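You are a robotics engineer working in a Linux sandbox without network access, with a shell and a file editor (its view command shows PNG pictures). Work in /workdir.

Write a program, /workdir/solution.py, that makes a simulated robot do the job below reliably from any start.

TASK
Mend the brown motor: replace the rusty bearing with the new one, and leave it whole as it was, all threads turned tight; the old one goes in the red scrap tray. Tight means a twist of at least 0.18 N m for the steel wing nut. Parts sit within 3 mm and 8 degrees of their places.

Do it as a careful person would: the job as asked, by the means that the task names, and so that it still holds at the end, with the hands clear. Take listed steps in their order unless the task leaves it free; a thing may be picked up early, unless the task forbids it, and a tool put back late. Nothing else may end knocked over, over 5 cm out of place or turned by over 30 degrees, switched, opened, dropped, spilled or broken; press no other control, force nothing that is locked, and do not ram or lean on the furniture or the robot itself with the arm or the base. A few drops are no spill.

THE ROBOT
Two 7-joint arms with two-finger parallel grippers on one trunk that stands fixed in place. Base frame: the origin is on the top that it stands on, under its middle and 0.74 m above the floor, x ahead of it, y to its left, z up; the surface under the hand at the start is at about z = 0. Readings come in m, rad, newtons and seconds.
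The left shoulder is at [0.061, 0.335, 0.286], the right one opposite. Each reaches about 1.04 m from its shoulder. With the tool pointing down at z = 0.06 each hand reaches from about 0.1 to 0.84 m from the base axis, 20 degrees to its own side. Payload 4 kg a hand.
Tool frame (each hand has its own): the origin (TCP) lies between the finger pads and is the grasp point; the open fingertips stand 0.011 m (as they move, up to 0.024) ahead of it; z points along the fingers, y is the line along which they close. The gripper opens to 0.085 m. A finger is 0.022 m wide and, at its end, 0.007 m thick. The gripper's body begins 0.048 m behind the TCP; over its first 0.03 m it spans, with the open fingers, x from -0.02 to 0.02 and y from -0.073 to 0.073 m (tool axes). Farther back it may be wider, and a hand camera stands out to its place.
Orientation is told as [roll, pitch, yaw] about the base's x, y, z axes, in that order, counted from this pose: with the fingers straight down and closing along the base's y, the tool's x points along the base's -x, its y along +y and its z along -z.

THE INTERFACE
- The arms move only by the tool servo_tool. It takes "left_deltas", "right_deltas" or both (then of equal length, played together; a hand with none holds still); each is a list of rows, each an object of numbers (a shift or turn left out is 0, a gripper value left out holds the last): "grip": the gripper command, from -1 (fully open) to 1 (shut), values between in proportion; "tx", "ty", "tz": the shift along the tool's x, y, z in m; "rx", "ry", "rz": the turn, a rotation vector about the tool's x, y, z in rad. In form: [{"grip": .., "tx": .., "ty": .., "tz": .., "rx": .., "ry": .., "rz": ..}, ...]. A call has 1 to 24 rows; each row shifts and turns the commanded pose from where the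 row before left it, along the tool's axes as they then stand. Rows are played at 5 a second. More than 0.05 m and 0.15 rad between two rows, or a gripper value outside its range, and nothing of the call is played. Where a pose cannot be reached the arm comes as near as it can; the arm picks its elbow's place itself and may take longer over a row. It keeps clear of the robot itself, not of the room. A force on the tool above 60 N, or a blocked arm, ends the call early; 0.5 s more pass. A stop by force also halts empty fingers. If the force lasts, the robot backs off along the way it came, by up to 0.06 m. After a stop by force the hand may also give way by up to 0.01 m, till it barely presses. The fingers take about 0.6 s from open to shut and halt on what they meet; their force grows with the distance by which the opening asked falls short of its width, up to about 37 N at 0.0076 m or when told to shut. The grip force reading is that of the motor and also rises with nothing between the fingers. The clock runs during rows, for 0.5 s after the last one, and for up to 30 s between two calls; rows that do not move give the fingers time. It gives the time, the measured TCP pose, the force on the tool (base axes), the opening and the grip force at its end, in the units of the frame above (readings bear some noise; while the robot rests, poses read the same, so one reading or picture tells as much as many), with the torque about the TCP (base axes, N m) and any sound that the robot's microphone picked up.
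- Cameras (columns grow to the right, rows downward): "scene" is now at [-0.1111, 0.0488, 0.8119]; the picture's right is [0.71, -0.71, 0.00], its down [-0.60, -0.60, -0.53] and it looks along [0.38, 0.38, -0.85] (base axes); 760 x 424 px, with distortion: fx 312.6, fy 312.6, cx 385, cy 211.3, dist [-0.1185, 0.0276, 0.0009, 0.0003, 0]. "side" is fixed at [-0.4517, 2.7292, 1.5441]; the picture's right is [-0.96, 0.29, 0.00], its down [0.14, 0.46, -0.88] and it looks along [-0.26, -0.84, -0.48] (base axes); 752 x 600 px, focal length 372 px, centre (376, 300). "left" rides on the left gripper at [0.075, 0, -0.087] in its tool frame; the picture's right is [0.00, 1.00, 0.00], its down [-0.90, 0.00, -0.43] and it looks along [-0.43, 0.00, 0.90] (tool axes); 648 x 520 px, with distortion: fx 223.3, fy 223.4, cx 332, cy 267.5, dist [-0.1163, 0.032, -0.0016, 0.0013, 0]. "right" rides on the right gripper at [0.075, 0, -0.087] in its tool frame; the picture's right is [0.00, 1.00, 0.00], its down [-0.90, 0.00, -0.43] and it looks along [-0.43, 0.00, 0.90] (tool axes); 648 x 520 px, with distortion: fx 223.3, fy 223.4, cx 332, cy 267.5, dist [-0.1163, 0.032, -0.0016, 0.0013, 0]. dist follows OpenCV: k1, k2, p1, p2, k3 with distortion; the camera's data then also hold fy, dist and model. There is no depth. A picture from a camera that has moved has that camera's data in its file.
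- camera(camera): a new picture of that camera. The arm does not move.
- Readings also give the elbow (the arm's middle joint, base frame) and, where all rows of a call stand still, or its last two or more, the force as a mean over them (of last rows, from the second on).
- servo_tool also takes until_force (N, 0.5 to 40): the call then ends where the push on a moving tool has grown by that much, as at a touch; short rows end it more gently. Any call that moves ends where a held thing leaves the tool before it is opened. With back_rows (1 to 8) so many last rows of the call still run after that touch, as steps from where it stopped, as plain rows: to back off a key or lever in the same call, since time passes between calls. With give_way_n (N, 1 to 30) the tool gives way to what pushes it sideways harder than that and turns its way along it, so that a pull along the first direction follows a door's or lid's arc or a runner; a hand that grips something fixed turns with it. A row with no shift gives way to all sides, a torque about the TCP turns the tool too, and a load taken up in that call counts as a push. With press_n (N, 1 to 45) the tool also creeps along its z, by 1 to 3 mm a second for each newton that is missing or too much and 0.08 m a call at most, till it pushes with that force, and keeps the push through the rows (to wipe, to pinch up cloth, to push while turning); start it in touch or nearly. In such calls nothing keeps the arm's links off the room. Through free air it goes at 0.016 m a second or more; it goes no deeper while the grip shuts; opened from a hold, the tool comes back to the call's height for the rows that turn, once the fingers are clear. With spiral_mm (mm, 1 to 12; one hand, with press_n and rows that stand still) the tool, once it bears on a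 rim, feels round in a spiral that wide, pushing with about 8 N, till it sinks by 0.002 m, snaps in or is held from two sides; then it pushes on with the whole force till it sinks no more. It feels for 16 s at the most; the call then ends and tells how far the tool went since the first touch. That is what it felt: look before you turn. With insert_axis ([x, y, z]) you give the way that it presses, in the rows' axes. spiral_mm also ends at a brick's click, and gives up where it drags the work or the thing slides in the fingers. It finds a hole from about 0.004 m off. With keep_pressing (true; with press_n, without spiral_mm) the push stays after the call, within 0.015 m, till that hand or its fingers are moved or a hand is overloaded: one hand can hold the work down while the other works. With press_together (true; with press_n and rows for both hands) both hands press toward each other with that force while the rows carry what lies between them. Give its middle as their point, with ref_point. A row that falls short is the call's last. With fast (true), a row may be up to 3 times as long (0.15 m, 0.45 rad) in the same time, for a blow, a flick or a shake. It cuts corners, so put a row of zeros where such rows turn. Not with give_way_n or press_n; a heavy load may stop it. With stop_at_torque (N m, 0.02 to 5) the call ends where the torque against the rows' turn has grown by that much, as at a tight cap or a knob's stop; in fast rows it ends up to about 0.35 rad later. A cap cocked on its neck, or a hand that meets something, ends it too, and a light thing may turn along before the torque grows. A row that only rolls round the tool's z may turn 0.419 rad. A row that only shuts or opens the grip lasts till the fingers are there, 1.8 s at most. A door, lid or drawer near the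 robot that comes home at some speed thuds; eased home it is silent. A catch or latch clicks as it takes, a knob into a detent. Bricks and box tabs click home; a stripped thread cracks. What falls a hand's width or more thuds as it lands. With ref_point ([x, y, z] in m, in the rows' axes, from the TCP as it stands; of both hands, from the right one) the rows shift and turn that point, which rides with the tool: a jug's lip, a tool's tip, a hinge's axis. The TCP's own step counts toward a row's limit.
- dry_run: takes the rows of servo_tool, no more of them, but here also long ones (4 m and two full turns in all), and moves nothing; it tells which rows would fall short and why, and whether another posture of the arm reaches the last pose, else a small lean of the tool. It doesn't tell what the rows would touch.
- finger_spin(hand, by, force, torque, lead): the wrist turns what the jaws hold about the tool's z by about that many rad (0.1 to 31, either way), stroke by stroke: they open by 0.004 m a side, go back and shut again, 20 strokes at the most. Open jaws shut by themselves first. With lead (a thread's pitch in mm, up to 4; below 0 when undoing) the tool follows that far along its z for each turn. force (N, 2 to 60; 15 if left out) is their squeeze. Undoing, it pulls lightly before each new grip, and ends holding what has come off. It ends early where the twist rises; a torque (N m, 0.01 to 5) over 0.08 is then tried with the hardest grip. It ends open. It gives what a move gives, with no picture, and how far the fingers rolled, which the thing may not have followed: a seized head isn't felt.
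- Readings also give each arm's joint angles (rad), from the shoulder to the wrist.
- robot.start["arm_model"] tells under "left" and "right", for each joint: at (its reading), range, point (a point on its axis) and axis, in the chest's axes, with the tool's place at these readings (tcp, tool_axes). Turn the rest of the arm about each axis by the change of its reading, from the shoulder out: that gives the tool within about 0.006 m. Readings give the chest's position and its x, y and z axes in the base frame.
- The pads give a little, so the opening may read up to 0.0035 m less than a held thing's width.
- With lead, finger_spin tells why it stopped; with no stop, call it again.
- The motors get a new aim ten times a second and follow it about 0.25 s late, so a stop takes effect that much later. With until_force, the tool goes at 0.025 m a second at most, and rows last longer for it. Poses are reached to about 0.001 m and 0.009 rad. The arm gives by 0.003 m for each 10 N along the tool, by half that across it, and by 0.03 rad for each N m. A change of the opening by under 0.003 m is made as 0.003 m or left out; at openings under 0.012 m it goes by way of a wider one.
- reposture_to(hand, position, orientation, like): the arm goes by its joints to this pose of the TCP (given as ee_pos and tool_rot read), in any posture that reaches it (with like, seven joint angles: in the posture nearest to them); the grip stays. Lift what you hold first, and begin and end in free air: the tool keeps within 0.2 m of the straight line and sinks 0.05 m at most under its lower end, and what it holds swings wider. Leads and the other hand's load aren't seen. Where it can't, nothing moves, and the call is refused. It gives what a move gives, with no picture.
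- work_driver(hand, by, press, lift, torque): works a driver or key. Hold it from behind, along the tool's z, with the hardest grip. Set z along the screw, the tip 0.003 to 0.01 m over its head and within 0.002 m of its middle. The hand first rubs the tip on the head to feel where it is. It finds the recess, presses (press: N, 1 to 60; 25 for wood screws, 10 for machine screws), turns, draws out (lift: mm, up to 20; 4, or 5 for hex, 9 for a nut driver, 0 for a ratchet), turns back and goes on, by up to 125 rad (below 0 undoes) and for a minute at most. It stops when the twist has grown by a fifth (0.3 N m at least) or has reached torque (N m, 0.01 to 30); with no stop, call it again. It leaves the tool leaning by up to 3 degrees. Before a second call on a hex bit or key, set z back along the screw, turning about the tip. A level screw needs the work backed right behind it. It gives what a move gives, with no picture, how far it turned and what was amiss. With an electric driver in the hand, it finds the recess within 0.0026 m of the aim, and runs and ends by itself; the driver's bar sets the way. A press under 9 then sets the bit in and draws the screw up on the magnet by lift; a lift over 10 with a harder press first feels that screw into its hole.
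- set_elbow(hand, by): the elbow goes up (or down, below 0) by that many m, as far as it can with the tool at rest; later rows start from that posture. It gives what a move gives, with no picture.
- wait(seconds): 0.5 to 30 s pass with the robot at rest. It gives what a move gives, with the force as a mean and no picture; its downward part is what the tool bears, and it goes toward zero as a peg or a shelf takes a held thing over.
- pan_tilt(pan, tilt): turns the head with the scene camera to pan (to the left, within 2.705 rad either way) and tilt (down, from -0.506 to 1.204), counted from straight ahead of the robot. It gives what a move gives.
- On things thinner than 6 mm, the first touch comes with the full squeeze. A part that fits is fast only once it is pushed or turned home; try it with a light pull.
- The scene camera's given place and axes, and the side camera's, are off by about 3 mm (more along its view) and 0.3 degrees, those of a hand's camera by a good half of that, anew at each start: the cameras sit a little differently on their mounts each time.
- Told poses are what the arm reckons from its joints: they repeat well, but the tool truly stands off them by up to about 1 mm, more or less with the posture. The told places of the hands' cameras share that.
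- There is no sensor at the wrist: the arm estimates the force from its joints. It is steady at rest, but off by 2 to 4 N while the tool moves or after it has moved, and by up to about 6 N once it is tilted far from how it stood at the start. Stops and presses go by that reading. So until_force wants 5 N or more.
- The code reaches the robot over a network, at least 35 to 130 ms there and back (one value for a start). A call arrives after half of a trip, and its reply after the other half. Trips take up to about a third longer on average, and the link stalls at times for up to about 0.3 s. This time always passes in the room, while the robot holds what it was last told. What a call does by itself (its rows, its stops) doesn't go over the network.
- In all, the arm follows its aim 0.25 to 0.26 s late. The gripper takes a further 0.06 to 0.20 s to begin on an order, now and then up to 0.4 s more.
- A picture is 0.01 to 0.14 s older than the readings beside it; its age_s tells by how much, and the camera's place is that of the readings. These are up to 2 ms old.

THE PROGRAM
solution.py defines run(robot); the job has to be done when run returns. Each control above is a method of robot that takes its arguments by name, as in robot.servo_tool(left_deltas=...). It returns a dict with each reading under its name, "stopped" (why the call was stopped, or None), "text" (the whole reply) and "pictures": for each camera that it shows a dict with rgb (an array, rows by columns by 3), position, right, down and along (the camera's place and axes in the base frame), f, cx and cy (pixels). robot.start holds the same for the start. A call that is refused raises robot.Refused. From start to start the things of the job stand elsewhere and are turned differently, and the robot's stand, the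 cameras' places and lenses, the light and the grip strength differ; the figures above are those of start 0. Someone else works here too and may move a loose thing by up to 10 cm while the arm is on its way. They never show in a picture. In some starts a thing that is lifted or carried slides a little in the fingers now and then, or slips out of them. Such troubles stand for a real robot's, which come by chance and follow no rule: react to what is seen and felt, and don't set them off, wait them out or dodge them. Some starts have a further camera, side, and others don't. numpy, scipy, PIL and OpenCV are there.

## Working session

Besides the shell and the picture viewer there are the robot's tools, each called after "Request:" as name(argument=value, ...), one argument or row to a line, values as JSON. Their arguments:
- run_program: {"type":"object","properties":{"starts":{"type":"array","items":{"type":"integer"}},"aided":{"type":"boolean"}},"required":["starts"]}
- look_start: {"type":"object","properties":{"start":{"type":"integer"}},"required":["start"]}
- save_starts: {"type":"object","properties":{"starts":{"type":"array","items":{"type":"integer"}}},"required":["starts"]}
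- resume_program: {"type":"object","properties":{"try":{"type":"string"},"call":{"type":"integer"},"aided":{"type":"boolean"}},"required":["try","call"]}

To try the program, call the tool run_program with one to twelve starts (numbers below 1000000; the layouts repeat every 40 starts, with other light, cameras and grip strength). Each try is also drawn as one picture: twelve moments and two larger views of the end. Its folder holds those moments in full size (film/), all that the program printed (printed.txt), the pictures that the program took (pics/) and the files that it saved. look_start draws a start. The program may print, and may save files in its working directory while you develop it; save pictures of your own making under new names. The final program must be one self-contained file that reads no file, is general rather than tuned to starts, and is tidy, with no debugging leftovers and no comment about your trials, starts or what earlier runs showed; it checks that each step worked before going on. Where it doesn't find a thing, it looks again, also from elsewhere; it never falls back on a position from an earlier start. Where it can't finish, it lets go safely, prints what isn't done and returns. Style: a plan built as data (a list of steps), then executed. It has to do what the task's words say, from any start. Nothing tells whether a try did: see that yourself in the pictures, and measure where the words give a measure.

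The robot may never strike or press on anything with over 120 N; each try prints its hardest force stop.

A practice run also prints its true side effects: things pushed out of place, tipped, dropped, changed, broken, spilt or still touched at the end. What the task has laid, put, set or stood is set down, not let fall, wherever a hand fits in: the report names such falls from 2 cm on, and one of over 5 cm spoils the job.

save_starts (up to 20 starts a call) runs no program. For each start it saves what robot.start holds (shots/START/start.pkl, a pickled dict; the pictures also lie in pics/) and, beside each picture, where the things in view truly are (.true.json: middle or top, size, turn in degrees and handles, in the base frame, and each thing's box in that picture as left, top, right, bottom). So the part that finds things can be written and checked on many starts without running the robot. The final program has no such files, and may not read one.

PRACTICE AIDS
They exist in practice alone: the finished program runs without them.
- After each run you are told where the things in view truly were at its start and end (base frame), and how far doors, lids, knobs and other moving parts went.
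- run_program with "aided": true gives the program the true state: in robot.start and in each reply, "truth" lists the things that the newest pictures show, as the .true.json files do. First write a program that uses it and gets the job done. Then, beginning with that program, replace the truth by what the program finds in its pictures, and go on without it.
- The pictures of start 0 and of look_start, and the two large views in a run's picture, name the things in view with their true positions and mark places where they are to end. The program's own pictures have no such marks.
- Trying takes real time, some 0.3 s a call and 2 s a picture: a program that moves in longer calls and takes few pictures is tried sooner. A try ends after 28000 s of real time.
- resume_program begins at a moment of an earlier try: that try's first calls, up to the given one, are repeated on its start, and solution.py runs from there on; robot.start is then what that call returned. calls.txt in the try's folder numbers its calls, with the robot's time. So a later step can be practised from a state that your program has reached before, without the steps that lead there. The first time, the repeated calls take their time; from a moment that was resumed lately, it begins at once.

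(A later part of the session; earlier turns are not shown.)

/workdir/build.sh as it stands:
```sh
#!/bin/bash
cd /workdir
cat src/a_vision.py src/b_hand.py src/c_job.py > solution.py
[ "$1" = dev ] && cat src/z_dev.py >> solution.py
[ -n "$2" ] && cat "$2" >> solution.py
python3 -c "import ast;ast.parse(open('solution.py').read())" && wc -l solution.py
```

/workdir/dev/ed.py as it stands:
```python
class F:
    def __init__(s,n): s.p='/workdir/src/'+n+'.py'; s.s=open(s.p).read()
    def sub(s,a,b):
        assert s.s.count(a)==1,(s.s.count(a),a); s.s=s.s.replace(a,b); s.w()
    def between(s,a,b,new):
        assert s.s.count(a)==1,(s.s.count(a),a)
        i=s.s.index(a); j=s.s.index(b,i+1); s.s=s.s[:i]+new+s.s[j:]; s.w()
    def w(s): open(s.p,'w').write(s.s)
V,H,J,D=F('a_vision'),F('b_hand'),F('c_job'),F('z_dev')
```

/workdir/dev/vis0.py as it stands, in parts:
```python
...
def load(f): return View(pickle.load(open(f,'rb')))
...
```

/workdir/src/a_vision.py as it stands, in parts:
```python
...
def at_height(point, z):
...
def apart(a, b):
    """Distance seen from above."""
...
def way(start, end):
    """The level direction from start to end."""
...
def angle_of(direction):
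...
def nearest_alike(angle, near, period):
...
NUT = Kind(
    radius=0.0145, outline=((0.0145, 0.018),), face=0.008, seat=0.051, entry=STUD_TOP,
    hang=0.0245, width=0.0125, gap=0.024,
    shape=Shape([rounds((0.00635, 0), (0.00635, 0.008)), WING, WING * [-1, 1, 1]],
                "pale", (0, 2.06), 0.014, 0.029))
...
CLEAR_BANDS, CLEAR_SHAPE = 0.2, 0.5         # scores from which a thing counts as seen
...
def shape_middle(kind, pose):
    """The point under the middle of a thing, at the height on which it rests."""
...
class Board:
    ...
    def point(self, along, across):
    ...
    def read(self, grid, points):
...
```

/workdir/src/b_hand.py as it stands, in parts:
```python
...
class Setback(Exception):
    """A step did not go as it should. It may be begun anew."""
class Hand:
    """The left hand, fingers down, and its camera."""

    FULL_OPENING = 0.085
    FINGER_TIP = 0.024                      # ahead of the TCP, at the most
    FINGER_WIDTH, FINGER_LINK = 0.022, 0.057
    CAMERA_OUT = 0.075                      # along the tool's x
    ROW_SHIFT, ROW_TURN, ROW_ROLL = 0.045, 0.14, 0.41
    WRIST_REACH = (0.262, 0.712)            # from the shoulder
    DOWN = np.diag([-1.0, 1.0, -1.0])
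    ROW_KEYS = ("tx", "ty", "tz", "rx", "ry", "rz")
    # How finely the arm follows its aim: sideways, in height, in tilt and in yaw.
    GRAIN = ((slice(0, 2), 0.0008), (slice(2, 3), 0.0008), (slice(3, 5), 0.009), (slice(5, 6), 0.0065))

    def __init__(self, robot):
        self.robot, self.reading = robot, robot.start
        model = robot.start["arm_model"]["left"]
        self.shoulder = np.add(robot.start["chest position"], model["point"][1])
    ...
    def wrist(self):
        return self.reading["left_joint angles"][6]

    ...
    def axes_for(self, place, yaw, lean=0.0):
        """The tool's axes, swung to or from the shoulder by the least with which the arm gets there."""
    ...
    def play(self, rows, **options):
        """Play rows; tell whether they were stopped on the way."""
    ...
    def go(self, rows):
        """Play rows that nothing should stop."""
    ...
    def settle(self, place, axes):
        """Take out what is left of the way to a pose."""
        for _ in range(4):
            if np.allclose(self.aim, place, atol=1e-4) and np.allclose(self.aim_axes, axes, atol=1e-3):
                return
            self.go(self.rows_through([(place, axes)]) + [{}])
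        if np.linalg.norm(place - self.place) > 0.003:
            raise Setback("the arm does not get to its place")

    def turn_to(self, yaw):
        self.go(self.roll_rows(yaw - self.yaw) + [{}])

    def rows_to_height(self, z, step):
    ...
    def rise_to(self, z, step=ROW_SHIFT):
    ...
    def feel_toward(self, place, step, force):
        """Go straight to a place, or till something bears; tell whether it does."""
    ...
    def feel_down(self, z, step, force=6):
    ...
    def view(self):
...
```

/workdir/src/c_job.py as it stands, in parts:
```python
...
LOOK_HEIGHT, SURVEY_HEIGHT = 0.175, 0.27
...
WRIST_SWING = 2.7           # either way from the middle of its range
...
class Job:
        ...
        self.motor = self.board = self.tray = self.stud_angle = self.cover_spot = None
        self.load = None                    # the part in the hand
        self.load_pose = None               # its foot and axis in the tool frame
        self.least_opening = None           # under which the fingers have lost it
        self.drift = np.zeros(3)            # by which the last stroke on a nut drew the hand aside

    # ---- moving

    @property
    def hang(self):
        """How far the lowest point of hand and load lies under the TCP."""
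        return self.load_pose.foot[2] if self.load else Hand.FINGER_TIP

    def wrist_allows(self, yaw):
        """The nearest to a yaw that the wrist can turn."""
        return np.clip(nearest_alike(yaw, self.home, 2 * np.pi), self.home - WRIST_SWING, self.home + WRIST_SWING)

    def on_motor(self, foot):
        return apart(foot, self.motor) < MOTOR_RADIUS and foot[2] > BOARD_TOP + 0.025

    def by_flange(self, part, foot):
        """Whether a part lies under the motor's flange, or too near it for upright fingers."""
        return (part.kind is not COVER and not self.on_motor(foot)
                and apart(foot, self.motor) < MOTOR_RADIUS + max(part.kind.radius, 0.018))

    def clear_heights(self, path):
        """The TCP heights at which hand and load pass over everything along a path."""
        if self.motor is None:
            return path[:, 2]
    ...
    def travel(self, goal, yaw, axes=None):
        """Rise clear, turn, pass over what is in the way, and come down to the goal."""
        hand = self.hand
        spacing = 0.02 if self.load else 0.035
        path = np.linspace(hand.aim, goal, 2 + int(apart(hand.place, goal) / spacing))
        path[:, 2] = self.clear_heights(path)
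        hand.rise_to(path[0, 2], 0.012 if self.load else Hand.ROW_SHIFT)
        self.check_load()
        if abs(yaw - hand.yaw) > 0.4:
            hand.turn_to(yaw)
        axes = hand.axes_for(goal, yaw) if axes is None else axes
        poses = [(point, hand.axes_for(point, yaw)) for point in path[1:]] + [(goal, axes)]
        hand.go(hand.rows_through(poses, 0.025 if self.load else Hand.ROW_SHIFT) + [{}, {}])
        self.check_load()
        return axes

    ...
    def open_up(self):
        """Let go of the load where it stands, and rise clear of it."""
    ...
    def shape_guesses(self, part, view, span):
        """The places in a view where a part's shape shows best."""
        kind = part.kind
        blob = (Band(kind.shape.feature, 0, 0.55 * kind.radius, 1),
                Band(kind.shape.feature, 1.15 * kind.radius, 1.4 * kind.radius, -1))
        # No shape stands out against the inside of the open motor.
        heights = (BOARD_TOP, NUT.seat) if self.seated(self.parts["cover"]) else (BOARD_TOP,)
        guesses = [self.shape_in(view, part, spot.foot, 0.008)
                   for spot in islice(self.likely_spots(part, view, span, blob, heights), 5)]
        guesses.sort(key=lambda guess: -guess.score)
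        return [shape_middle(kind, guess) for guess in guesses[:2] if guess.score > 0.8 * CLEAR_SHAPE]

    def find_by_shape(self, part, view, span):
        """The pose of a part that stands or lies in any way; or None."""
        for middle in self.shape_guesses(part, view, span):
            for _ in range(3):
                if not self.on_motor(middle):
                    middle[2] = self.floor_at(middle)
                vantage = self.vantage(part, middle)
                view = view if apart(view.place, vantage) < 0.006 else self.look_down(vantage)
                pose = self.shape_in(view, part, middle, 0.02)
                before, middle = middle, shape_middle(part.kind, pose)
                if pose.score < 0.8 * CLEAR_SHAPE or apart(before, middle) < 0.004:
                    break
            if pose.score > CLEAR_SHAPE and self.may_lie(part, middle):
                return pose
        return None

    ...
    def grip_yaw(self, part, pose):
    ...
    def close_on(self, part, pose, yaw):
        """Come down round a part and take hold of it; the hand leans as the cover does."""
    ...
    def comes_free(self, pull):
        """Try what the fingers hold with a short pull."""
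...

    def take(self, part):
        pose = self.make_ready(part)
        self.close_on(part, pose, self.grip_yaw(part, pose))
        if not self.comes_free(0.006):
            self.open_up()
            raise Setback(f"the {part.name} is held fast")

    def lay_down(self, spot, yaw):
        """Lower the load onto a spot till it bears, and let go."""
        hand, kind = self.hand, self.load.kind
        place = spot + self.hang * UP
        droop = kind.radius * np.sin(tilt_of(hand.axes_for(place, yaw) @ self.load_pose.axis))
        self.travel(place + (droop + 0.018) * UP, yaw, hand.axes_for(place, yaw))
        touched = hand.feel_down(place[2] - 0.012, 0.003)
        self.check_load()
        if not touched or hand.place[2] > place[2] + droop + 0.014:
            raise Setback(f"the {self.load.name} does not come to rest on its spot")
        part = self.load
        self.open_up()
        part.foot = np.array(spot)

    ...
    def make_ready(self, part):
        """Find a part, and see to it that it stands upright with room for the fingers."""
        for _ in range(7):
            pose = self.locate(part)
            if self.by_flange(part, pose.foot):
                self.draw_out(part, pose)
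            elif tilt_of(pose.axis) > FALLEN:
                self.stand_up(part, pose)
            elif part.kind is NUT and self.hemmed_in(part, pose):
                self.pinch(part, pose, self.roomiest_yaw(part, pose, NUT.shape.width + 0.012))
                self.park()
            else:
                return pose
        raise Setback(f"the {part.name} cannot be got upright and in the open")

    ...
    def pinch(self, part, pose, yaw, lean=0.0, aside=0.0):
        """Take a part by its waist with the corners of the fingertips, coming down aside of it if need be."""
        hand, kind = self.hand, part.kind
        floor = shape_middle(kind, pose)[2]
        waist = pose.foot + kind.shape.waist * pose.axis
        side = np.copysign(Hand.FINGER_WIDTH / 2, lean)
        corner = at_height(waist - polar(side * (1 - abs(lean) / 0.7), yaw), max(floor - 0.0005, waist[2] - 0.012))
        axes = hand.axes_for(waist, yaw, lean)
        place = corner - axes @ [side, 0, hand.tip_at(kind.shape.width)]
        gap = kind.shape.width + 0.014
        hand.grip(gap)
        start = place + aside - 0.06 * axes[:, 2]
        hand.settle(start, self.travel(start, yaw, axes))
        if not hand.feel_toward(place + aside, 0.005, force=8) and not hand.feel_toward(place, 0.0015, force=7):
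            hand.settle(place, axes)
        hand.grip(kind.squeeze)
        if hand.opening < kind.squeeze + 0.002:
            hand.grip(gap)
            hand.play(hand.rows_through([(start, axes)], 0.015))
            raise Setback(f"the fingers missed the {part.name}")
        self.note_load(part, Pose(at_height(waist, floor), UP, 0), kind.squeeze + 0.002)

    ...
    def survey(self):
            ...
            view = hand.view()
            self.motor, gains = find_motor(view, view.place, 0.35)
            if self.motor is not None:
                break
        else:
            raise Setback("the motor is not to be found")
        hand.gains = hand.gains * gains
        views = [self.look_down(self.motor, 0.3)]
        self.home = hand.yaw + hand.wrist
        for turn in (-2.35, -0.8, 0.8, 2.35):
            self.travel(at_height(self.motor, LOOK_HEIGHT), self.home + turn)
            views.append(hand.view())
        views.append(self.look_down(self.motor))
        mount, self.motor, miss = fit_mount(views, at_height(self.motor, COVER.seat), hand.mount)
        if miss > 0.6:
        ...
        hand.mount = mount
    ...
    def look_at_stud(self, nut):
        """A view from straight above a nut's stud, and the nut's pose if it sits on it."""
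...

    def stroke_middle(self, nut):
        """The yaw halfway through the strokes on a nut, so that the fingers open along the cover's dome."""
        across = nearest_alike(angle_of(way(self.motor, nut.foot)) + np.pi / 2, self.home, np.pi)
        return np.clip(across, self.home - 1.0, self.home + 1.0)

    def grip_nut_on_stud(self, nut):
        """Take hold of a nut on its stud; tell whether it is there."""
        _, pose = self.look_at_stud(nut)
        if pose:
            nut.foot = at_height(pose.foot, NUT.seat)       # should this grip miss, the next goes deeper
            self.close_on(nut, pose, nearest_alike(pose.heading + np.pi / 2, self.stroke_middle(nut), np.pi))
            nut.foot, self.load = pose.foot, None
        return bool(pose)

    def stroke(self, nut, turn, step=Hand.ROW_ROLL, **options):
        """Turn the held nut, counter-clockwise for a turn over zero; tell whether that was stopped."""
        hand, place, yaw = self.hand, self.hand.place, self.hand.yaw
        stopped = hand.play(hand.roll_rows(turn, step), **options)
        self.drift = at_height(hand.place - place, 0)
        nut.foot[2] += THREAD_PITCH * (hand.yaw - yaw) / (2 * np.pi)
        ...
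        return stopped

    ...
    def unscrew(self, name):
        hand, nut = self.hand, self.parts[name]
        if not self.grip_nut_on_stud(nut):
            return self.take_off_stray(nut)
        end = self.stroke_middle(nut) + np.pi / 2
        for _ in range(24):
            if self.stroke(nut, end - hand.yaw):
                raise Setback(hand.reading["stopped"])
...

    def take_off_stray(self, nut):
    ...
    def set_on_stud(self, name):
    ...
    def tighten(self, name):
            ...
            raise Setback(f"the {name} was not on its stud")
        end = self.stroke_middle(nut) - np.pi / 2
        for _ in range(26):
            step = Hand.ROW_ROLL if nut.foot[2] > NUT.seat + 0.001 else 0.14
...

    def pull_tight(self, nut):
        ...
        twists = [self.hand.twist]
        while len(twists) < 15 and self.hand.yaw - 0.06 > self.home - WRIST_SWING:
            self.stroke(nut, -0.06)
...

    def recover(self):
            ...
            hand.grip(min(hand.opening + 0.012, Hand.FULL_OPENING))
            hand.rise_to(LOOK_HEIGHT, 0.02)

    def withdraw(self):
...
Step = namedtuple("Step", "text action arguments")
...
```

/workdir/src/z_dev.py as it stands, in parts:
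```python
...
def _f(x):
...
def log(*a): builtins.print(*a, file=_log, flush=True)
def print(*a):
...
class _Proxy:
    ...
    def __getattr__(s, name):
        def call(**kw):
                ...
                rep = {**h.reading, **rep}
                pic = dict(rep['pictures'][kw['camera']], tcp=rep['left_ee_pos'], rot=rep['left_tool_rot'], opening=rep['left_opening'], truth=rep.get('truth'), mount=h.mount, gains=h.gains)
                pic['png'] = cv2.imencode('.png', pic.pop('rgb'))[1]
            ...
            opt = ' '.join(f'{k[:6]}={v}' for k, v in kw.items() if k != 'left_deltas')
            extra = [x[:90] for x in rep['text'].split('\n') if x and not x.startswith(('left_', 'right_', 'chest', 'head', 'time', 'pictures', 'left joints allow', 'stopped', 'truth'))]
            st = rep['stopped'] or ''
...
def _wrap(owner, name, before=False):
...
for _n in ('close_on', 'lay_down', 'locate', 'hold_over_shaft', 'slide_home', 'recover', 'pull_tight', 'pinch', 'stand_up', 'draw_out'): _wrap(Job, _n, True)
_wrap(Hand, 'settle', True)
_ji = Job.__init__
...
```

```bash
cd /workdir && cat > /tmp/e.py <<'E'
exec(open('/workdir/dev/ed.py').read())
D.sub("""o{rep['left_opening']*1e3:.1f} {st} {extra or ''}\"""","""o{rep['left_opening']*1e3:.1f} J{','.join(f'{a:.1f}' for a in rep['left_joint angles'][:3])} {st} {extra or ''}\"""")
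D.sub("""'left joints allow', 'stopped', 'truth'))]""","""'left joints allow', 'stopped', 'truth', 'stops so far'))]""")
E
python3 /tmp/e.py; cat > dev/exp_post.py <<'E'


def _tour(job):
    hand = job.hand
    rng = np.random.default_rng(int.from_bytes(os.urandom(4), 'little'))
    start = hand.robot.start
    for i in range(70):
        a, c = rng.uniform(-0.3, 0.28), rng.uniform(-0.1, 0.14)
        p = at_height(job.board.point(a, c), rng.choice([0.11, 0.175, 0.27]))
        yaw = job.home + rng.uniform(-1.8, 1.8)
        lean = rng.choice([0, 0, 0, 0.5, -0.5]) if apart(p, job.motor) > 0.15 else 0
        p[2] = job.clear_heights(p[None])[0] + 0.03 * (lean != 0)
        job.travel(p, yaw, hand.axes_for(p, yaw, lean))
        log('TOUR', _f(p), f'{lean:.1f}', np.round(hand.reading['left_joint angles'], 2), _f(np.array(hand.reading['left_elbow'])), f'{np.linalg.norm(hand.place - p) * 1e3:.0f}')
        if i % 35 == 34:
            job.travel(at_height(job.motor, 0.33), job.home)
            log('BEFORE', np.round(hand.reading['left_joint angles'], 2))
            r = hand.robot.reposture_to(hand='left', position=hand.reading['left_ee_pos'], orientation=hand.reading['left_tool_rot'], like=list(start['left_joint angles'][:6]) + [hand.wrist])
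            hand.reading = r; hand.aim, hand.aim_axes = hand.place, hand.axes
            log('AFTER', np.round(r['left_joint angles'], 2), r['text'][:300])
PLAN = [Step("find the motor", Job.survey, ()), Step("tour", _tour, ())]
TRIES = 1
E
./build.sh dev dev/exp_post.py
```

```text
1613 solution.py
```

Request:
run_program(
  starts=[39,36,15],
  aided=true,
)

```text
start 39: the program ran to its end; ended at 375 s after 169 calls; force stops 0; side effects: none; picture: runs/023_start39/film.png
truly, at the start (base frame, m): new bearing middle [0.356, 0.453, 0.015], turned -41.0 degrees; motor top cover middle [0.484, 0.555, 0.072], turned -135.0 degrees; cream canopy middle [0.484, 0.555, 0.108], turned -135.0 degrees; steel wing nut middle [0.546, 0.494, 0.06], turned -135.0 degrees; steel wing nut middle [0.507, 0.639, 0.06], turned -135.0 degrees; steel wing nut middle [0.401, 0.533, 0.06], turned -135.0 degrees; red scrap tray top [0.25, 0.421, 0.013], turned 49.0 degrees; blue work t-shirt middle [0.258, 0.079, 0.044], its own corners (two of the hem, then the upper outer ends) [[0.186, 0.139, 0.003], [0.278, 0.084, 0.002], [0.113, 0.047, 0.012], [0.251, 0.169, 0.001]], the middle of its top edge [0.313, -0.021, 0.004], 12% lying open; bright starting coil middle [0.152, -0.11, 0.034], turned -45.0 degrees; ceiling fan motor middle [0.484, 0.555, 0.071], turned -135.0 degrees; dark running coil middle [0.103, -0.06, 0.034], turned -45.0 degrees; dark running coil middle [0.117, -0.145, 0.034], turned -45.0 degrees; ceiling fan job board middle [0.495, 0.544, 0.016], turned -135.0 degrees; red scrap tray middle [0.25, 0.421, 0.02], turned 49.0 degrees; bright starting coil middle [0.067, -0.095, 0.034], turned -45.0 degrees; bright starting coil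 middle [0.081, -0.18, 0.034], turned -45.0 degrees
truly, at the end (base frame, m): new bearing middle [0.356, 0.453, 0.015], turned -41.0 degrees; motor top cover middle [0.484, 0.555, 0.072], turned -135.0 degrees; cream canopy middle [0.484, 0.555, 0.108], turned -135.0 degrees; steel wing nut middle [0.546, 0.494, 0.06], turned -135.0 degrees; steel wing nut middle [0.507, 0.639, 0.06], turned -135.0 degrees; steel wing nut middle [0.401, 0.533, 0.06], turned -135.0 degrees; red scrap tray top [0.25, 0.421, 0.013], turned 49.0 degrees; blue work t-shirt middle [0.258, 0.079, 0.044], its own corners (two of the hem, then the upper outer ends) [[0.186, 0.139, 0.003], [0.278, 0.084, 0.002], [0.113, 0.047, 0.012], [0.251, 0.169, 0.001]], the middle of its top edge [0.313, -0.021, 0.004], 12% lying open; ceiling fan motor middle [0.484, 0.555, 0.071], turned -135.0 degrees; ceiling fan job board middle [0.495, 0.544, 0.016], turned -135.0 degrees; bright starting coil middle [0.152, -0.11, 0.034], turned -45.0 degrees; dark running coil middle [0.103, -0.06, 0.034], turned -45.0 degrees; dark running coil middle [0.117, -0.145, 0.034], turned -45.0 degrees; bright starting coil middle [0.067, -0.095, 0.034], turned -45.0 degrees; red scrap tray middle [0.25, 0.421, 0.02], turned 49.0 degrees; ceiling fan leaflet middle [0.738, 0.327, 0.133], turned -131.0 degrees
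The motor is mended.

start 36: the program ran to its end; ended at 369 s after 167 calls; force stops 0; side effects: none; picture: runs/023_start36/film.png
truly, at the start (base frame, m): new bearing middle [0.605, 0.476, 0.015], turned 86.0 degrees; motor top cover middle [0.52, 0.59, 0.072], turned -135.0 degrees; cream canopy middle [0.52, 0.59, 0.108], turned -135.0 degrees; steel wing nut middle [0.581, 0.529, 0.06], turned -135.0 degrees; steel wing nut middle [0.542, 0.674, 0.06], turned -135.0 degrees; steel wing nut middle [0.436, 0.568, 0.06], turned -135.0 degrees; red scrap tray top [0.262, 0.472, 0.013], turned 3.0 degrees; blue work t-shirt middle [0.293, 0.114, 0.044], its own corners (two of the hem, then the upper outer ends) [[0.222, 0.174, 0.003], [0.313, 0.119, 0.002], [0.148, 0.083, 0.012], [0.287, 0.204, 0.001]], the middle of its top edge [0.348, 0.014, 0.004], 12% lying open; ceiling fan motor middle [0.52, 0.59, 0.071], turned -135.0 degrees; bright starting coil middle [0.187, -0.074, 0.034], turned -45.0 degrees; dark running coil middle [0.138, -0.025, 0.034], turned -45.0 degrees; ceiling fan job board middle [0.53, 0.58, 0.016], turned -135.0 degrees; dark running coil middle [0.152, -0.11, 0.034], turned -45.0 degrees; bright starting coil middle [0.103, -0.06, 0.034], turned -45.0 degrees; bright starting coil middle [0.117, -0.145, 0.034], turned -45.0 degrees; red scrap tray middle [0.262, 0.472, 0.02], turned 3.0 degrees
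truly, at the end (base frame, m): new bearing middle [0.605, 0.476, 0.015], turned 86.0 degrees; motor top cover middle [0.52, 0.59, 0.072], turned -135.0 degrees; cream canopy middle [0.52, 0.59, 0.108], turned -135.0 degrees; steel wing nut middle [0.581, 0.529, 0.06], turned -135.0 degrees; steel wing nut middle [0.542, 0.674, 0.06], turned -135.0 degrees; steel wing nut middle [0.436, 0.568, 0.06], turned -135.0 degrees; red scrap tray top [0.262, 0.472, 0.013], turned 3.0 degrees; blue work t-shirt middle [0.293, 0.114, 0.044], its own corners (two of the hem, then the upper outer ends) [[0.222, 0.174, 0.003], [0.313, 0.119, 0.002], [0.148, 0.083, 0.012], [0.287, 0.204, 0.001]], the middle of its top edge [0.348, 0.014, 0.004], 12% lying open; ceiling fan motor middle [0.52, 0.59, 0.071], turned -135.0 degrees; ceiling fan job board middle [0.53, 0.58, 0.016], turned -135.0 degrees; bright starting coil middle [0.187, -0.074, 0.034], turned -45.0 degrees; dark running coil middle [0.138, -0.025, 0.034], turned -45.0 degrees; dark running coil middle [0.152, -0.11, 0.034], turned -45.0 degrees; ceiling fan leaflet middle [0.728, 0.348, 0.133], turned -138.0 degrees; bright starting coil middle [0.103, -0.06, 0.034], turned -45.0 degrees; bright starting coil middle [0.117, -0.145, 0.034], turned -45.0 degrees
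The motor is mended.

start 15: the program ran to its end; ended at 357 s after 168 calls; force stops 0; side effects: none; picture: runs/023_start15/film.png
truly, at the start (base frame, m): new bearing middle [0.554, 0.414, 0.015], turned 85.0 degrees; motor top cover middle [0.449, 0.52, 0.072], turned -135.0 degrees; cream canopy middle [0.449, 0.52, 0.108], turned -135.0 degrees; steel wing nut middle [0.51, 0.458, 0.06], turned -135.0 degrees; steel wing nut middle [0.472, 0.603, 0.06], turned -135.0 degrees; steel wing nut middle [0.366, 0.497, 0.06], turned -135.0 degrees; red scrap tray top [0.29, 0.366, 0.013], turned -133.0 degrees; blue work t-shirt middle [0.222, 0.043, 0.044], its own corners (two of the hem, then the upper outer ends) [[0.151, 0.104, 0.003], [0.243, 0.049, 0.002], [0.077, 0.012, 0.012], [0.216, 0.133, 0.001]], the middle of its top edge [0.277, -0.056, 0.004], 12% lying open; ceiling fan motor middle [0.449, 0.52, 0.071], turned -135.0 degrees; ceiling fan job board middle [0.46, 0.509, 0.016], turned -135.0 degrees; bright starting coil middle [0.117, -0.145, 0.034], turned -45.0 degrees; red scrap tray middle [0.29, 0.366, 0.02], turned -133.0 degrees; dark running coil middle [0.081, -0.18, 0.034], turned -45.0 degrees; ceiling fan leaflet middle [0.681, 0.281, 0.133], turned -140.0 degrees
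truly, at the end (base frame, m): new bearing middle [0.554, 0.414, 0.015], turned 85.0 degrees; motor top cover middle [0.449, 0.52, 0.072], turned -135.0 degrees; cream canopy middle [0.449, 0.52, 0.108], turned -135.0 degrees; steel wing nut middle [0.51, 0.458, 0.06], turned -135.0 degrees; steel wing nut middle [0.472, 0.603, 0.06], turned -135.0 degrees; steel wing nut middle [0.366, 0.497, 0.06], turned -135.0 degrees; red scrap tray top [0.29, 0.366, 0.013], turned -133.0 degrees; blue work t-shirt middle [0.222, 0.043, 0.044], its own corners (two of the hem, then the upper outer ends) [[0.151, 0.104, 0.003], [0.243, 0.049, 0.002], [0.077, 0.012, 0.012], [0.216, 0.133, 0.001]], the middle of its top edge [0.277, -0.056, 0.004], 12% lying open; ceiling fan motor middle [0.449, 0.52, 0.071], turned -135.0 degrees; ceiling fan job board middle [0.46, 0.509, 0.016], turned -135.0 degrees; red scrap tray middle [0.29, 0.366, 0.02], turned -133.0 degrees; bright starting coil middle [0.117, -0.145, 0.034], turned -45.0 degrees; ceiling fan leaflet middle [0.681, 0.281, 0.133], turned -140.0 degrees; dark running coil middle [0.067, -0.095, 0.034], turned -45.0 degrees; dark running coil middle [0.081, -0.18, 0.034], turned -45.0 degrees
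The motor is mended.
```

```bash
cd /workdir && for s in 39 36 15; do echo == $s; grep -E '^TOUR|^BEFORE|^AFTER|^!!' runs/023_start$s/log.txt | awk 'NR%3==0 || /BEFORE|AFTER|!!/' | sed -E 's/\.[0-9]([] ])/\1/g' | cut -c1-120 | head -30; done; grep -m3 -A0 ' J' runs/023_start39/log.txt | cut -c1-150
```

```text
== 39
TOUR [669 748 175] 0 [-0.76  1.18 -0.88  0.47  0.83  1.48  1.97] [335 601 452] 0
TOUR [248 498 175] 0 [-1.67  0.17 -1.04  2.26  0.21  0   2.11] [44 395 701] 1
TOUR [523 722 140] -0 [-1   0.94 -0.54  1.18 -0.08  1.09  1.58] [175 646 538] 1
TOUR [604 775 270] 0 [-0.56  0.96  0.59  0  -0.51  1.58 -0.22] [351 518 523] 1
TOUR [370 578 175] 0 [-0   0.39  0   1.89 -0.23  0.92  0.31] [213 383 674] 1
TOUR [343 388 175] 0 [ 0.29  0.16  0.57  2  -0.11  0.81  2.  ] [128 316 701] 2
TOUR [537 788 205] -0 [-0.51  0.96  1   1.18 -1.33  1.51  1.72] [361 508 520] 1
TOUR [293 431 300] 0 [ 0   0.49  1.58  1.87 -0.53  1.81 -0.04] [256 280 654] 1
TOUR [580 772 140] 0 [-0.52  1.19 -0.12  0.48  0.59  1.61  1.29] [397 528 441] 1
TOUR [349 399 110] 0 [ 0.53  0.45  1.02  2.29 -0.61  0  -0.64] [226 242 662] 1
TOUR [623 760 140] 0 [-0.52  1.18 -0.18  0.48  0.57  1.52  0.65] [395 526 449] 0
BEFORE [-0.52  0.41 -0.04  1.26  0.02  1.47  0.42]
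AFTER [-0.26  0.41  0.37  1.28 -0.15  1.48  0.56] time: 212.4
TOUR [637 632 175] 0 [-0.22  1.01  0.82  0  -0.67  1.52 -0.68] [410 415 503] 1
TOUR [516 582 175] 0 [-0.05  0.71  0   1.46 -0.52  1  -0.69] [337 353 602] 0
TOUR [490 726 110] 0 [-0.75  0.83 -0.01  1.24  0.    1.07 -0.42] [282 546 569] 1
TOUR [448 686 270] 0 [-0.64  0.55  0.19  1.23 -0   1.37 -0.57] [235 466 644] 1
TOUR [309 580 270] 0 [-1.72  0  -1.26  1.79  0   1.25  0.43] [26 486 675] 1
TOUR [254 391 140] -0 [-1.96  0.81 -1.51  2.43  0.48  0.72  1.15] [-62 603 581] 1
TOUR [241 425 300] -0 [-2.51  0.74 -2.78  2.37  0.64  1.17 -0.94] [-180 482 596] 2
TOUR [462 638 270] 0 [-0.46  0.51  0.33  1.32 -0.17  1.34 -1.  ] [243 426 652] 1
TOUR [308 469 110] 0 [-1.44  0.84 -1.46  2.28  1.02  1.06  0 ] [88 639 571] 2
TOUR [501 495 270] 0 [-1.04  0.81 -1   1.42  0.79  1.55  1.32] [201 594 581] 1
TOUR [451 512 175] 0 [ 0.36  0.78  1.36  1.79 -0   1.27 -0.28] [343 234 581] 1
TOUR [296 484 270] 0 [-1.25  0.01 -0.66  1.98  0.    1.16  2.29] [53 331 707] 0
BEFORE [-0.87  0.49 -0.66  1.24  0.29  1   0 ]
AFTER [-0   0.42  0.31  1.26 -0.13  1.48  0.54] time: 373.7
!! The motor is mended.
== 36
TOUR [541 588 270] 0 [-0.79  0.67 -0   1.13  0.36  1.44  1.26] [237 518 618] 1
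TOUR [578 545 270] 0 [-0.05  0   0.74  1.09 -0.45  1  -1.15] [333 349 605] 0
TOUR [291 519 270] 0 [-1.03  0.04 -0.35  1.95  0.01  1.16  0.52] [62 345 706] 0
TOUR [427 554 131] 0 [-0.34  0.51  0   1.83 -0.19  0.84 -0.05] [251 404 653] 0
TOUR [405 539 110] 0 [-0.65  0  -0.14  1.94  0   0.72  1.25] [216 454 656] 1
TOUR [476 577 270] 0 [-0.12  0.49  0.68  1.42 -0.31  1.34  1.13] [260 361 654] 1
TOUR [463 669 270] 0 [-0.18  0   1.05  1.25 -0   1.51  0.02] [328 386 603] 0
TOUR [473 551 175] 0 [ 0   0.76  1   1.66 -0.74  1.25 -0.17] [348 281 588] 1
TOUR [613 667 270] 0 [-0.65  0.96 -0.42  0   0.34  1.72  0.21] [329 540 530] 1
TOUR [321 424 270] 0 [-1.64  0.51 -1.79  1.98  0.51  1.31  0.44] [34 528 655] 1
TOUR [460 612 270] 0 [-1.21  0.73 -1.17  1.35  0.66  1.48  0 ] [148 592 602] 1
BEFORE [-0.51  0.53  0.03  1.06 -0.02  1.54  0.48]
AFTER [-0.37  0.54  0   1.07 -0.16  1.56  0.58] time: 202.7
TOUR [374 389 140] -0 [-1   0.46 -0.94  2.34 -0   0.39  1.59] [84 511 664] 1
TOUR [379 648 270] 0 [-0.22  0.45  0.87  1.54 -0.35  1.31 -0.03] [242 377 662] 0
TOUR [384 335 300] 0 [-0.24  0.45 -0.39  1.45  0.14  1.77 -0.08] [236 379 665] 1
TOUR [364 430 110] 0 [-1.19  0.86 -1   2.17  1.02  1.07  0.72] [166 628 564] 1
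TOUR [406 568 270] 0 [-0.59  0   0.03  1.62 -0.01  1.22 -0 ] [161 404 688] 1
TOUR [478 677 175] 0 [-1.24  1.   -1.26  1.32  0.94  1.45  1.42] [164 665 517] 1
TOUR [349 505 175] 0 [-1.34  0.46 -1.08  2.02  0.51  0.95  0.53] [93 509 665] 1
TOUR [377 417 205] 0 [-0.65  0.66 -0   1.62  0.43  1.58 -0.19] [259 489 621] 1
TOUR [267 447 270] 0 [-2.17  0.34 -1.97  2.07  0.34  1.22  1 ] [-29 434 683] 1
TOUR [652 757 110] 0 [-3.06 -1.06 -1.57  1  -1.06  1.51  0.04] [428 289 486] 283
TOUR [379 328 175] 0 [-2.19 -0.93 -1.35  2.08 -0.91  1.42  0 ] [249 46 532] 2
TOUR [502 436 175] 0 [-2.76 -0.71 -2.04  1.66 -0.68  1.19  2.38] [312 213 602] 0
BEFORE [-3.06 -0.89 -1.57  1.14 -0.94  1.83  1 ]
AFTER [-0.12  0.55  0.66  1.19 -0.32  1   0.69] time: 368.3
!! The motor is mended.
== 15
TOUR [338 514 131] 0 [ 0.09  0.42  0.89  2.15 -0.47  0.78  0.18] [236 321 668] 1
TOUR [591 578 175] 0 [-0.81  0.92 -0.88  1.13  0.68  1.37  1.44] [283 577 543] 0
TOUR [335 406 140] -0 [-1   0  -0.85  2.39 -0.45  0.48  1.88] [63 487 675] 0
TOUR [563 761 270] 0 [-0.88  1.02 -0   0   0.76  1.74  1.74] [279 610 510] 1
TOUR [291 538 110] 0 [-1.43  0.52 -0.94  2   0.66  0.72  0.66] [81 534 653] 1
TOUR [345 488 175] 0 [-1.34  0.44 -1   2.06  0   0.94 -0.22] [92 502 668] 0
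TOUR [347 288 140] -0 [-0.83  0.26 -1.14  2.46  0.77  0.42 -0.83] [124 413 694] 2
TOUR [498 430 270] 0 [-0.92  0.68 -1.25  1   0.64  1.44  0.44] [208 542 618] 1
TOUR [405 404 175] 0 [-0.55  0.31 -0.42  2.    0.17  0.87 -0.23] [164 402 687] 0
TOUR [416 560 270] 0 [-0.69  0.32 -0.15  1.61  0.05  1.22  0.47] [157 416 686] 0
TOUR [287 480 300] 0 [-0.26  0.32  0.58  1.66 -0.18  1.71  0.02] [191 371 684] 1
BEFORE [-0.46  0.29 -0.    1.44  0.    1.41  0.62]
AFTER [-0   0   0.36  1.44 -0   1.42  0.72] time: 193.8
TOUR [513 751 140] 0 [-0.47  0   0   1   0.45  1.21  1.31] [353 484 545] 2
TOUR [660 619 140] 0 [-0.33  1.14 -0.02  0.52  0   1   0.45] [419 457 462] 1
TOUR [296 563 270] 0 [-1.59  0  -0.93  1.85  0.17  1.17  2.39] [51 406 700] 1
TOUR [568 558 110] 0 [-0.02  0.87  0.77  1.39 -0.62  1.14 -0.58] [383 344 555] 1
TOUR [512 489 175] 0 [ 0.08  0.58  0.66  1.61 -0.39  1.08 -0.28] [295 318 635] 0
TOUR [297 566 110] 0 [-1.35  0  -0.76  2.14  0.54  0   1.22] [97 523 657] 1
TOUR [409 417 131] 0 [-0.27  0.37 -0.02  2.05  0.01  0.72  0.33] [207 376 677] 1
TOUR [467 712 110] 0 [-0.76  0.77 -0.01  1.36  0.01  1.01  0.79] [269 536 586] 1
TOUR [683 679 175] 0 [-0.38  1   0.61  0.51 -0.55  1.52 -0 ] [406 474 473] 1
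TOUR [264 451 175] 0 [-0.87  0.05 -0.34  2.31  0.02  0.78  1.44] [67 348 706] 1
TOUR [343 355 205] -0 [-1.37  0.18 -0.82  2.26 -0   0.85  1.97] [66 399 701] 1
TOUR [359 328 140] 0 [ 0.27  0.61  0.86  2.   -0.68  1.32 -0.07] [296 272 629] 1
BEFORE [-0.36  0.29  0.13  1.44 -0.04  1.41  0.65]
AFTER [-0.21  0   0.34  1.44 -0   1.42  0.71] time: 356.6
!! The motor is mended.
  #1 3s 8r  [394.7 488.0 384.2] r0,-5,-2.615 F-0,-0,0 M-0.08 o85.3 J-1.3,0.3,-1.2  
  #2 4s 4r  [394.6 488.1 384.2] r-2,-5,-2.613 F-0,-0,0 M-0.07 o85.3 J-1.3,0.3,-1.2  
--
  #5 8s 7r  [419.5 517.8 300.3] r-2,-5,-2.611 F-1,1,0 M0.01 o85.3 J-1.2,0.5,-1.1  
```

```bash
cd /workdir && python3 -c "
import pickle,numpy as np
J=np.array([pickle.load(open(f'shots/{n}/start.pkl','rb'))['left_joint angles'] for n in range(40)])
print(J.min(0),J.max(0))"; cat > /tmp/e.py <<'E'
exec(open('/workdir/dev/ed.py').read())
H.sub('''    DOWN = np.diag''','''    EASY_POSTURE = [0.0, 0.5, 0.0, 1.3, 0.0, 1.4, 0.0]
    DOWN = np.diag''')
H.sub('''    @property
    def opening(self):''','''    @property
    def middle_yaw(self):
        """The yaw with the wrist in the middle of its range, as the arm now stands."""
        return self.yaw + self.wrist

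    @property
    def wound_up(self):
        """Whether the shoulder has gone over to the side on which it runs out of travel."""
        swivel, pitch = self.reading["left_joint angles"][:2]
        return pitch < -0.1 or abs(swivel) > 2.7

    @property
    def opening(self):''')
H.sub('''        for _ in range(4):
            if np.allclose(self.aim, place, atol=1e-4) and np.allclose(self.aim_axes, axes, atol=1e-3):
                return
''','''        for _ in range(4):
            there = np.allclose(self.aim, place, atol=1e-4) and np.allclose(self.aim_axes, axes, atol=1e-3)
            if there or np.linalg.norm(self.reading["left_ft_force"]) > 10:
                break
''')
H.sub('''    def turn_to(self, yaw):''','''    def unwind(self, yaw):
        """Go back to an easy posture, high in free air."""
        height = 0.33
        self.play(self.rows_to_height(max(height, self.aim[2]), 0.025))
        place = at_height(self.shoulder + 0.45 * way(self.shoulder, self.place), height)
        self.reading = self.robot.reposture_to(hand="left", position=place.tolist(),
                                               orientation=[0.0, 0.0, float(yaw)], like=self.EASY_POSTURE)
        self.aim, self.aim_axes = self.place, self.axes

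    def turn_to(self, yaw):''')
J.sub('''        spacing = 0.02 if self.load else 0.035
''','''        if hand.wound_up:
            hand.unwind(self.home)
        spacing = 0.02 if self.load else 0.035
''')
J.sub('''        self.home = hand.yaw + hand.wrist
''','''        self.home = hand.middle_yaw
''')
J.sub('''        touched = hand.feel_down(place[2] - 0.012, 0.003)
''','''        if apart(hand.place, place) > 0.006:
            raise Setback("the arm does not get to its place")
        touched = hand.feel_down(place[2] - 0.012, 0.003)
''')
J.sub('''        if not hand.feel_toward(place + aside, 0.005, force=8) and not hand.feel_toward(place, 0.0015, force=7):
            hand.settle(place, axes)
''','''        if not hand.feel_toward(place + aside, 0.005, force=8):
            hand.feel_toward(place, 0.0015, force=7)
''')
J.sub('''        self.close_on(part, pose, self.grip_yaw(part, pose))
        if not self.comes_free(0.006):
            self.open_up()
            raise Setback(f"the {part.name} is held fast")
''','''        self.close_on(part, pose, self.grip_yaw(part, pose))
        self.lift_off(part)
''')
J.sub('''    def take(self, part):
''','''    def lift_off(self, part):
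        if not self.comes_free(0.006):
            self.open_up()
            raise Setback(f"the {part.name} is held fast")

    def take(self, part):
''')
J.sub('''NUT.shape.width + 0.012))
''','''NUT.shape.width + 0.012))
                self.lift_off(part)
''')
J.sub('''        guesses.sort(key=lambda guess: -guess.score)
''','''        guesses.sort(key=lambda guess: 1.5 * apart(guess.foot, view.place) - guess.score)
''')
J.sub('''            hand.rise_to(LOOK_HEIGHT, 0.02)
''','''            hand.go([{"tz": -0.0125}] * 4)
            hand.rise_to(LOOK_HEIGHT, 0.02)
''')
J.sub('''        across = nearest_alike(angle_of(way(self.motor, nut.foot)) + np.pi / 2, self.home, np.pi)
        return np.clip(across, self.home - 1.0, self.home + 1.0)
''','''        easy = self.hand.middle_yaw
        return np.clip(nearest_alike(angle_of(way(self.motor, nut.foot)) + np.pi / 2, easy, np.pi), easy - 1, easy + 1)
''')
J.sub('''self.hand.yaw - 0.06 > self.home - WRIST_SWING:''','''self.hand.wrist < WRIST_SWING + 0.15:''')
D.sub("""rep['left_joint angles'][:3])}""","""np.array(rep['left_joint angles'])[[0, 1, 2, 6]])}""")
D.sub("_wrap(Hand, 'settle', True)","_wrap(Hand, 'settle', True); _wrap(Hand, 'unwind', True)")
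E
python3 /tmp/e.py; grep -n "guesses" src/c_job.py
```

```text
[-0.749 -0.089 -0.274  1.239 -0.307  1.328 -2.775] [ 0.778  0.408  1.361  1.717 -0.003  1.658 -2.311]
208:    def shape_guesses(self, part, view, span):
215:        guesses = [self.shape_in(view, part, spot.foot, 0.008)
217:        guesses.sort(key=lambda guess: 1.5 * apart(guess.foot, view.place) - guess.score)
218:        return [shape_middle(kind, guess) for guess in guesses[:2] if guess.score > 0.8 * CLEAR_SHAPE]
222:        for middle in self.shape_guesses(part, view, span):
```

```bash
cd /workdir && cat > /tmp/e.py <<'E'
exec(open('/workdir/dev/ed.py').read())
J.between('''        guesses.sort(key=lambda guess: 1.5''','''    def find_by_shape''','''        guesses = [guess for guess in guesses if guess.score > 0.8 * CLEAR_SHAPE]
        guesses.sort(key=lambda guess: (part.foot is None or apart(guess.foot, part.foot) > 0.015, -guess.score))
        return [shape_middle(kind, guess) for guess in guesses[:2]]

''')
J.between('''    def stroke_middle(self, nut):''','''    def stroke(self''','''    def grip_nut_on_stud(self, nut):
        """Take hold of a nut on its stud; give the yaw halfway through its strokes, or None if it is not there."""
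        _, pose = self.look_at_stud(nut)
        if not pose:
            return None
        # The strokes end where the fingers open along the cover's dome, not toward it.
        easy = self.hand.middle_yaw
        middle = np.clip(nearest_alike(angle_of(way(self.motor, pose.foot)) + np.pi / 2, easy, np.pi), easy - 1, easy + 1)
        nut.foot = at_height(pose.foot, NUT.seat)       # should this grip miss, the next goes deeper
        self.close_on(nut, pose, nearest_alike(pose.heading + np.pi / 2, middle, np.pi))
        nut.foot, self.load = pose.foot, None
        return middle

''')
J.sub('''        if not self.grip_nut_on_stud(nut):
            return self.take_off_stray(nut)
        end = self.stroke_middle(nut) + np.pi / 2
        for _ in range(24):
            if self.stroke(nut, end - hand.yaw):''','''        middle = self.grip_nut_on_stud(nut)
        if middle is None:
            return self.take_off_stray(nut)
        for _ in range(24):
            if self.stroke(nut, middle + np.pi / 2 - hand.yaw):''')
J.sub('''        if not self.grip_nut_on_stud(nut):
            self.set_on_stud(name)''','''        middle = self.grip_nut_on_stud(nut)
        if middle is None:
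            self.set_on_stud(name)''')
J.sub('''        end = self.stroke_middle(nut) - np.pi / 2
''','''        end = middle - np.pi / 2
''')
E
python3 /tmp/e.py; cat dev/chaos.py | sed -n 5,6p; sed -i "s/^_P = .*/_P = {'cover': 0.3, 'canopy': 0.4, 'rusty': 0.6, 'new': 0.6, 'nut': 0.35}/" dev/chaos.py; ./build.sh dev
```

```text
_c = {'load': None, 'left': None, 'count': 0, 'done': set()}
_P = {'cover': 0.95, 'canopy': 0.4, 'rusty': 0.5, 'new': 0.5, 'nut': 0.15}
1623 solution.py
```

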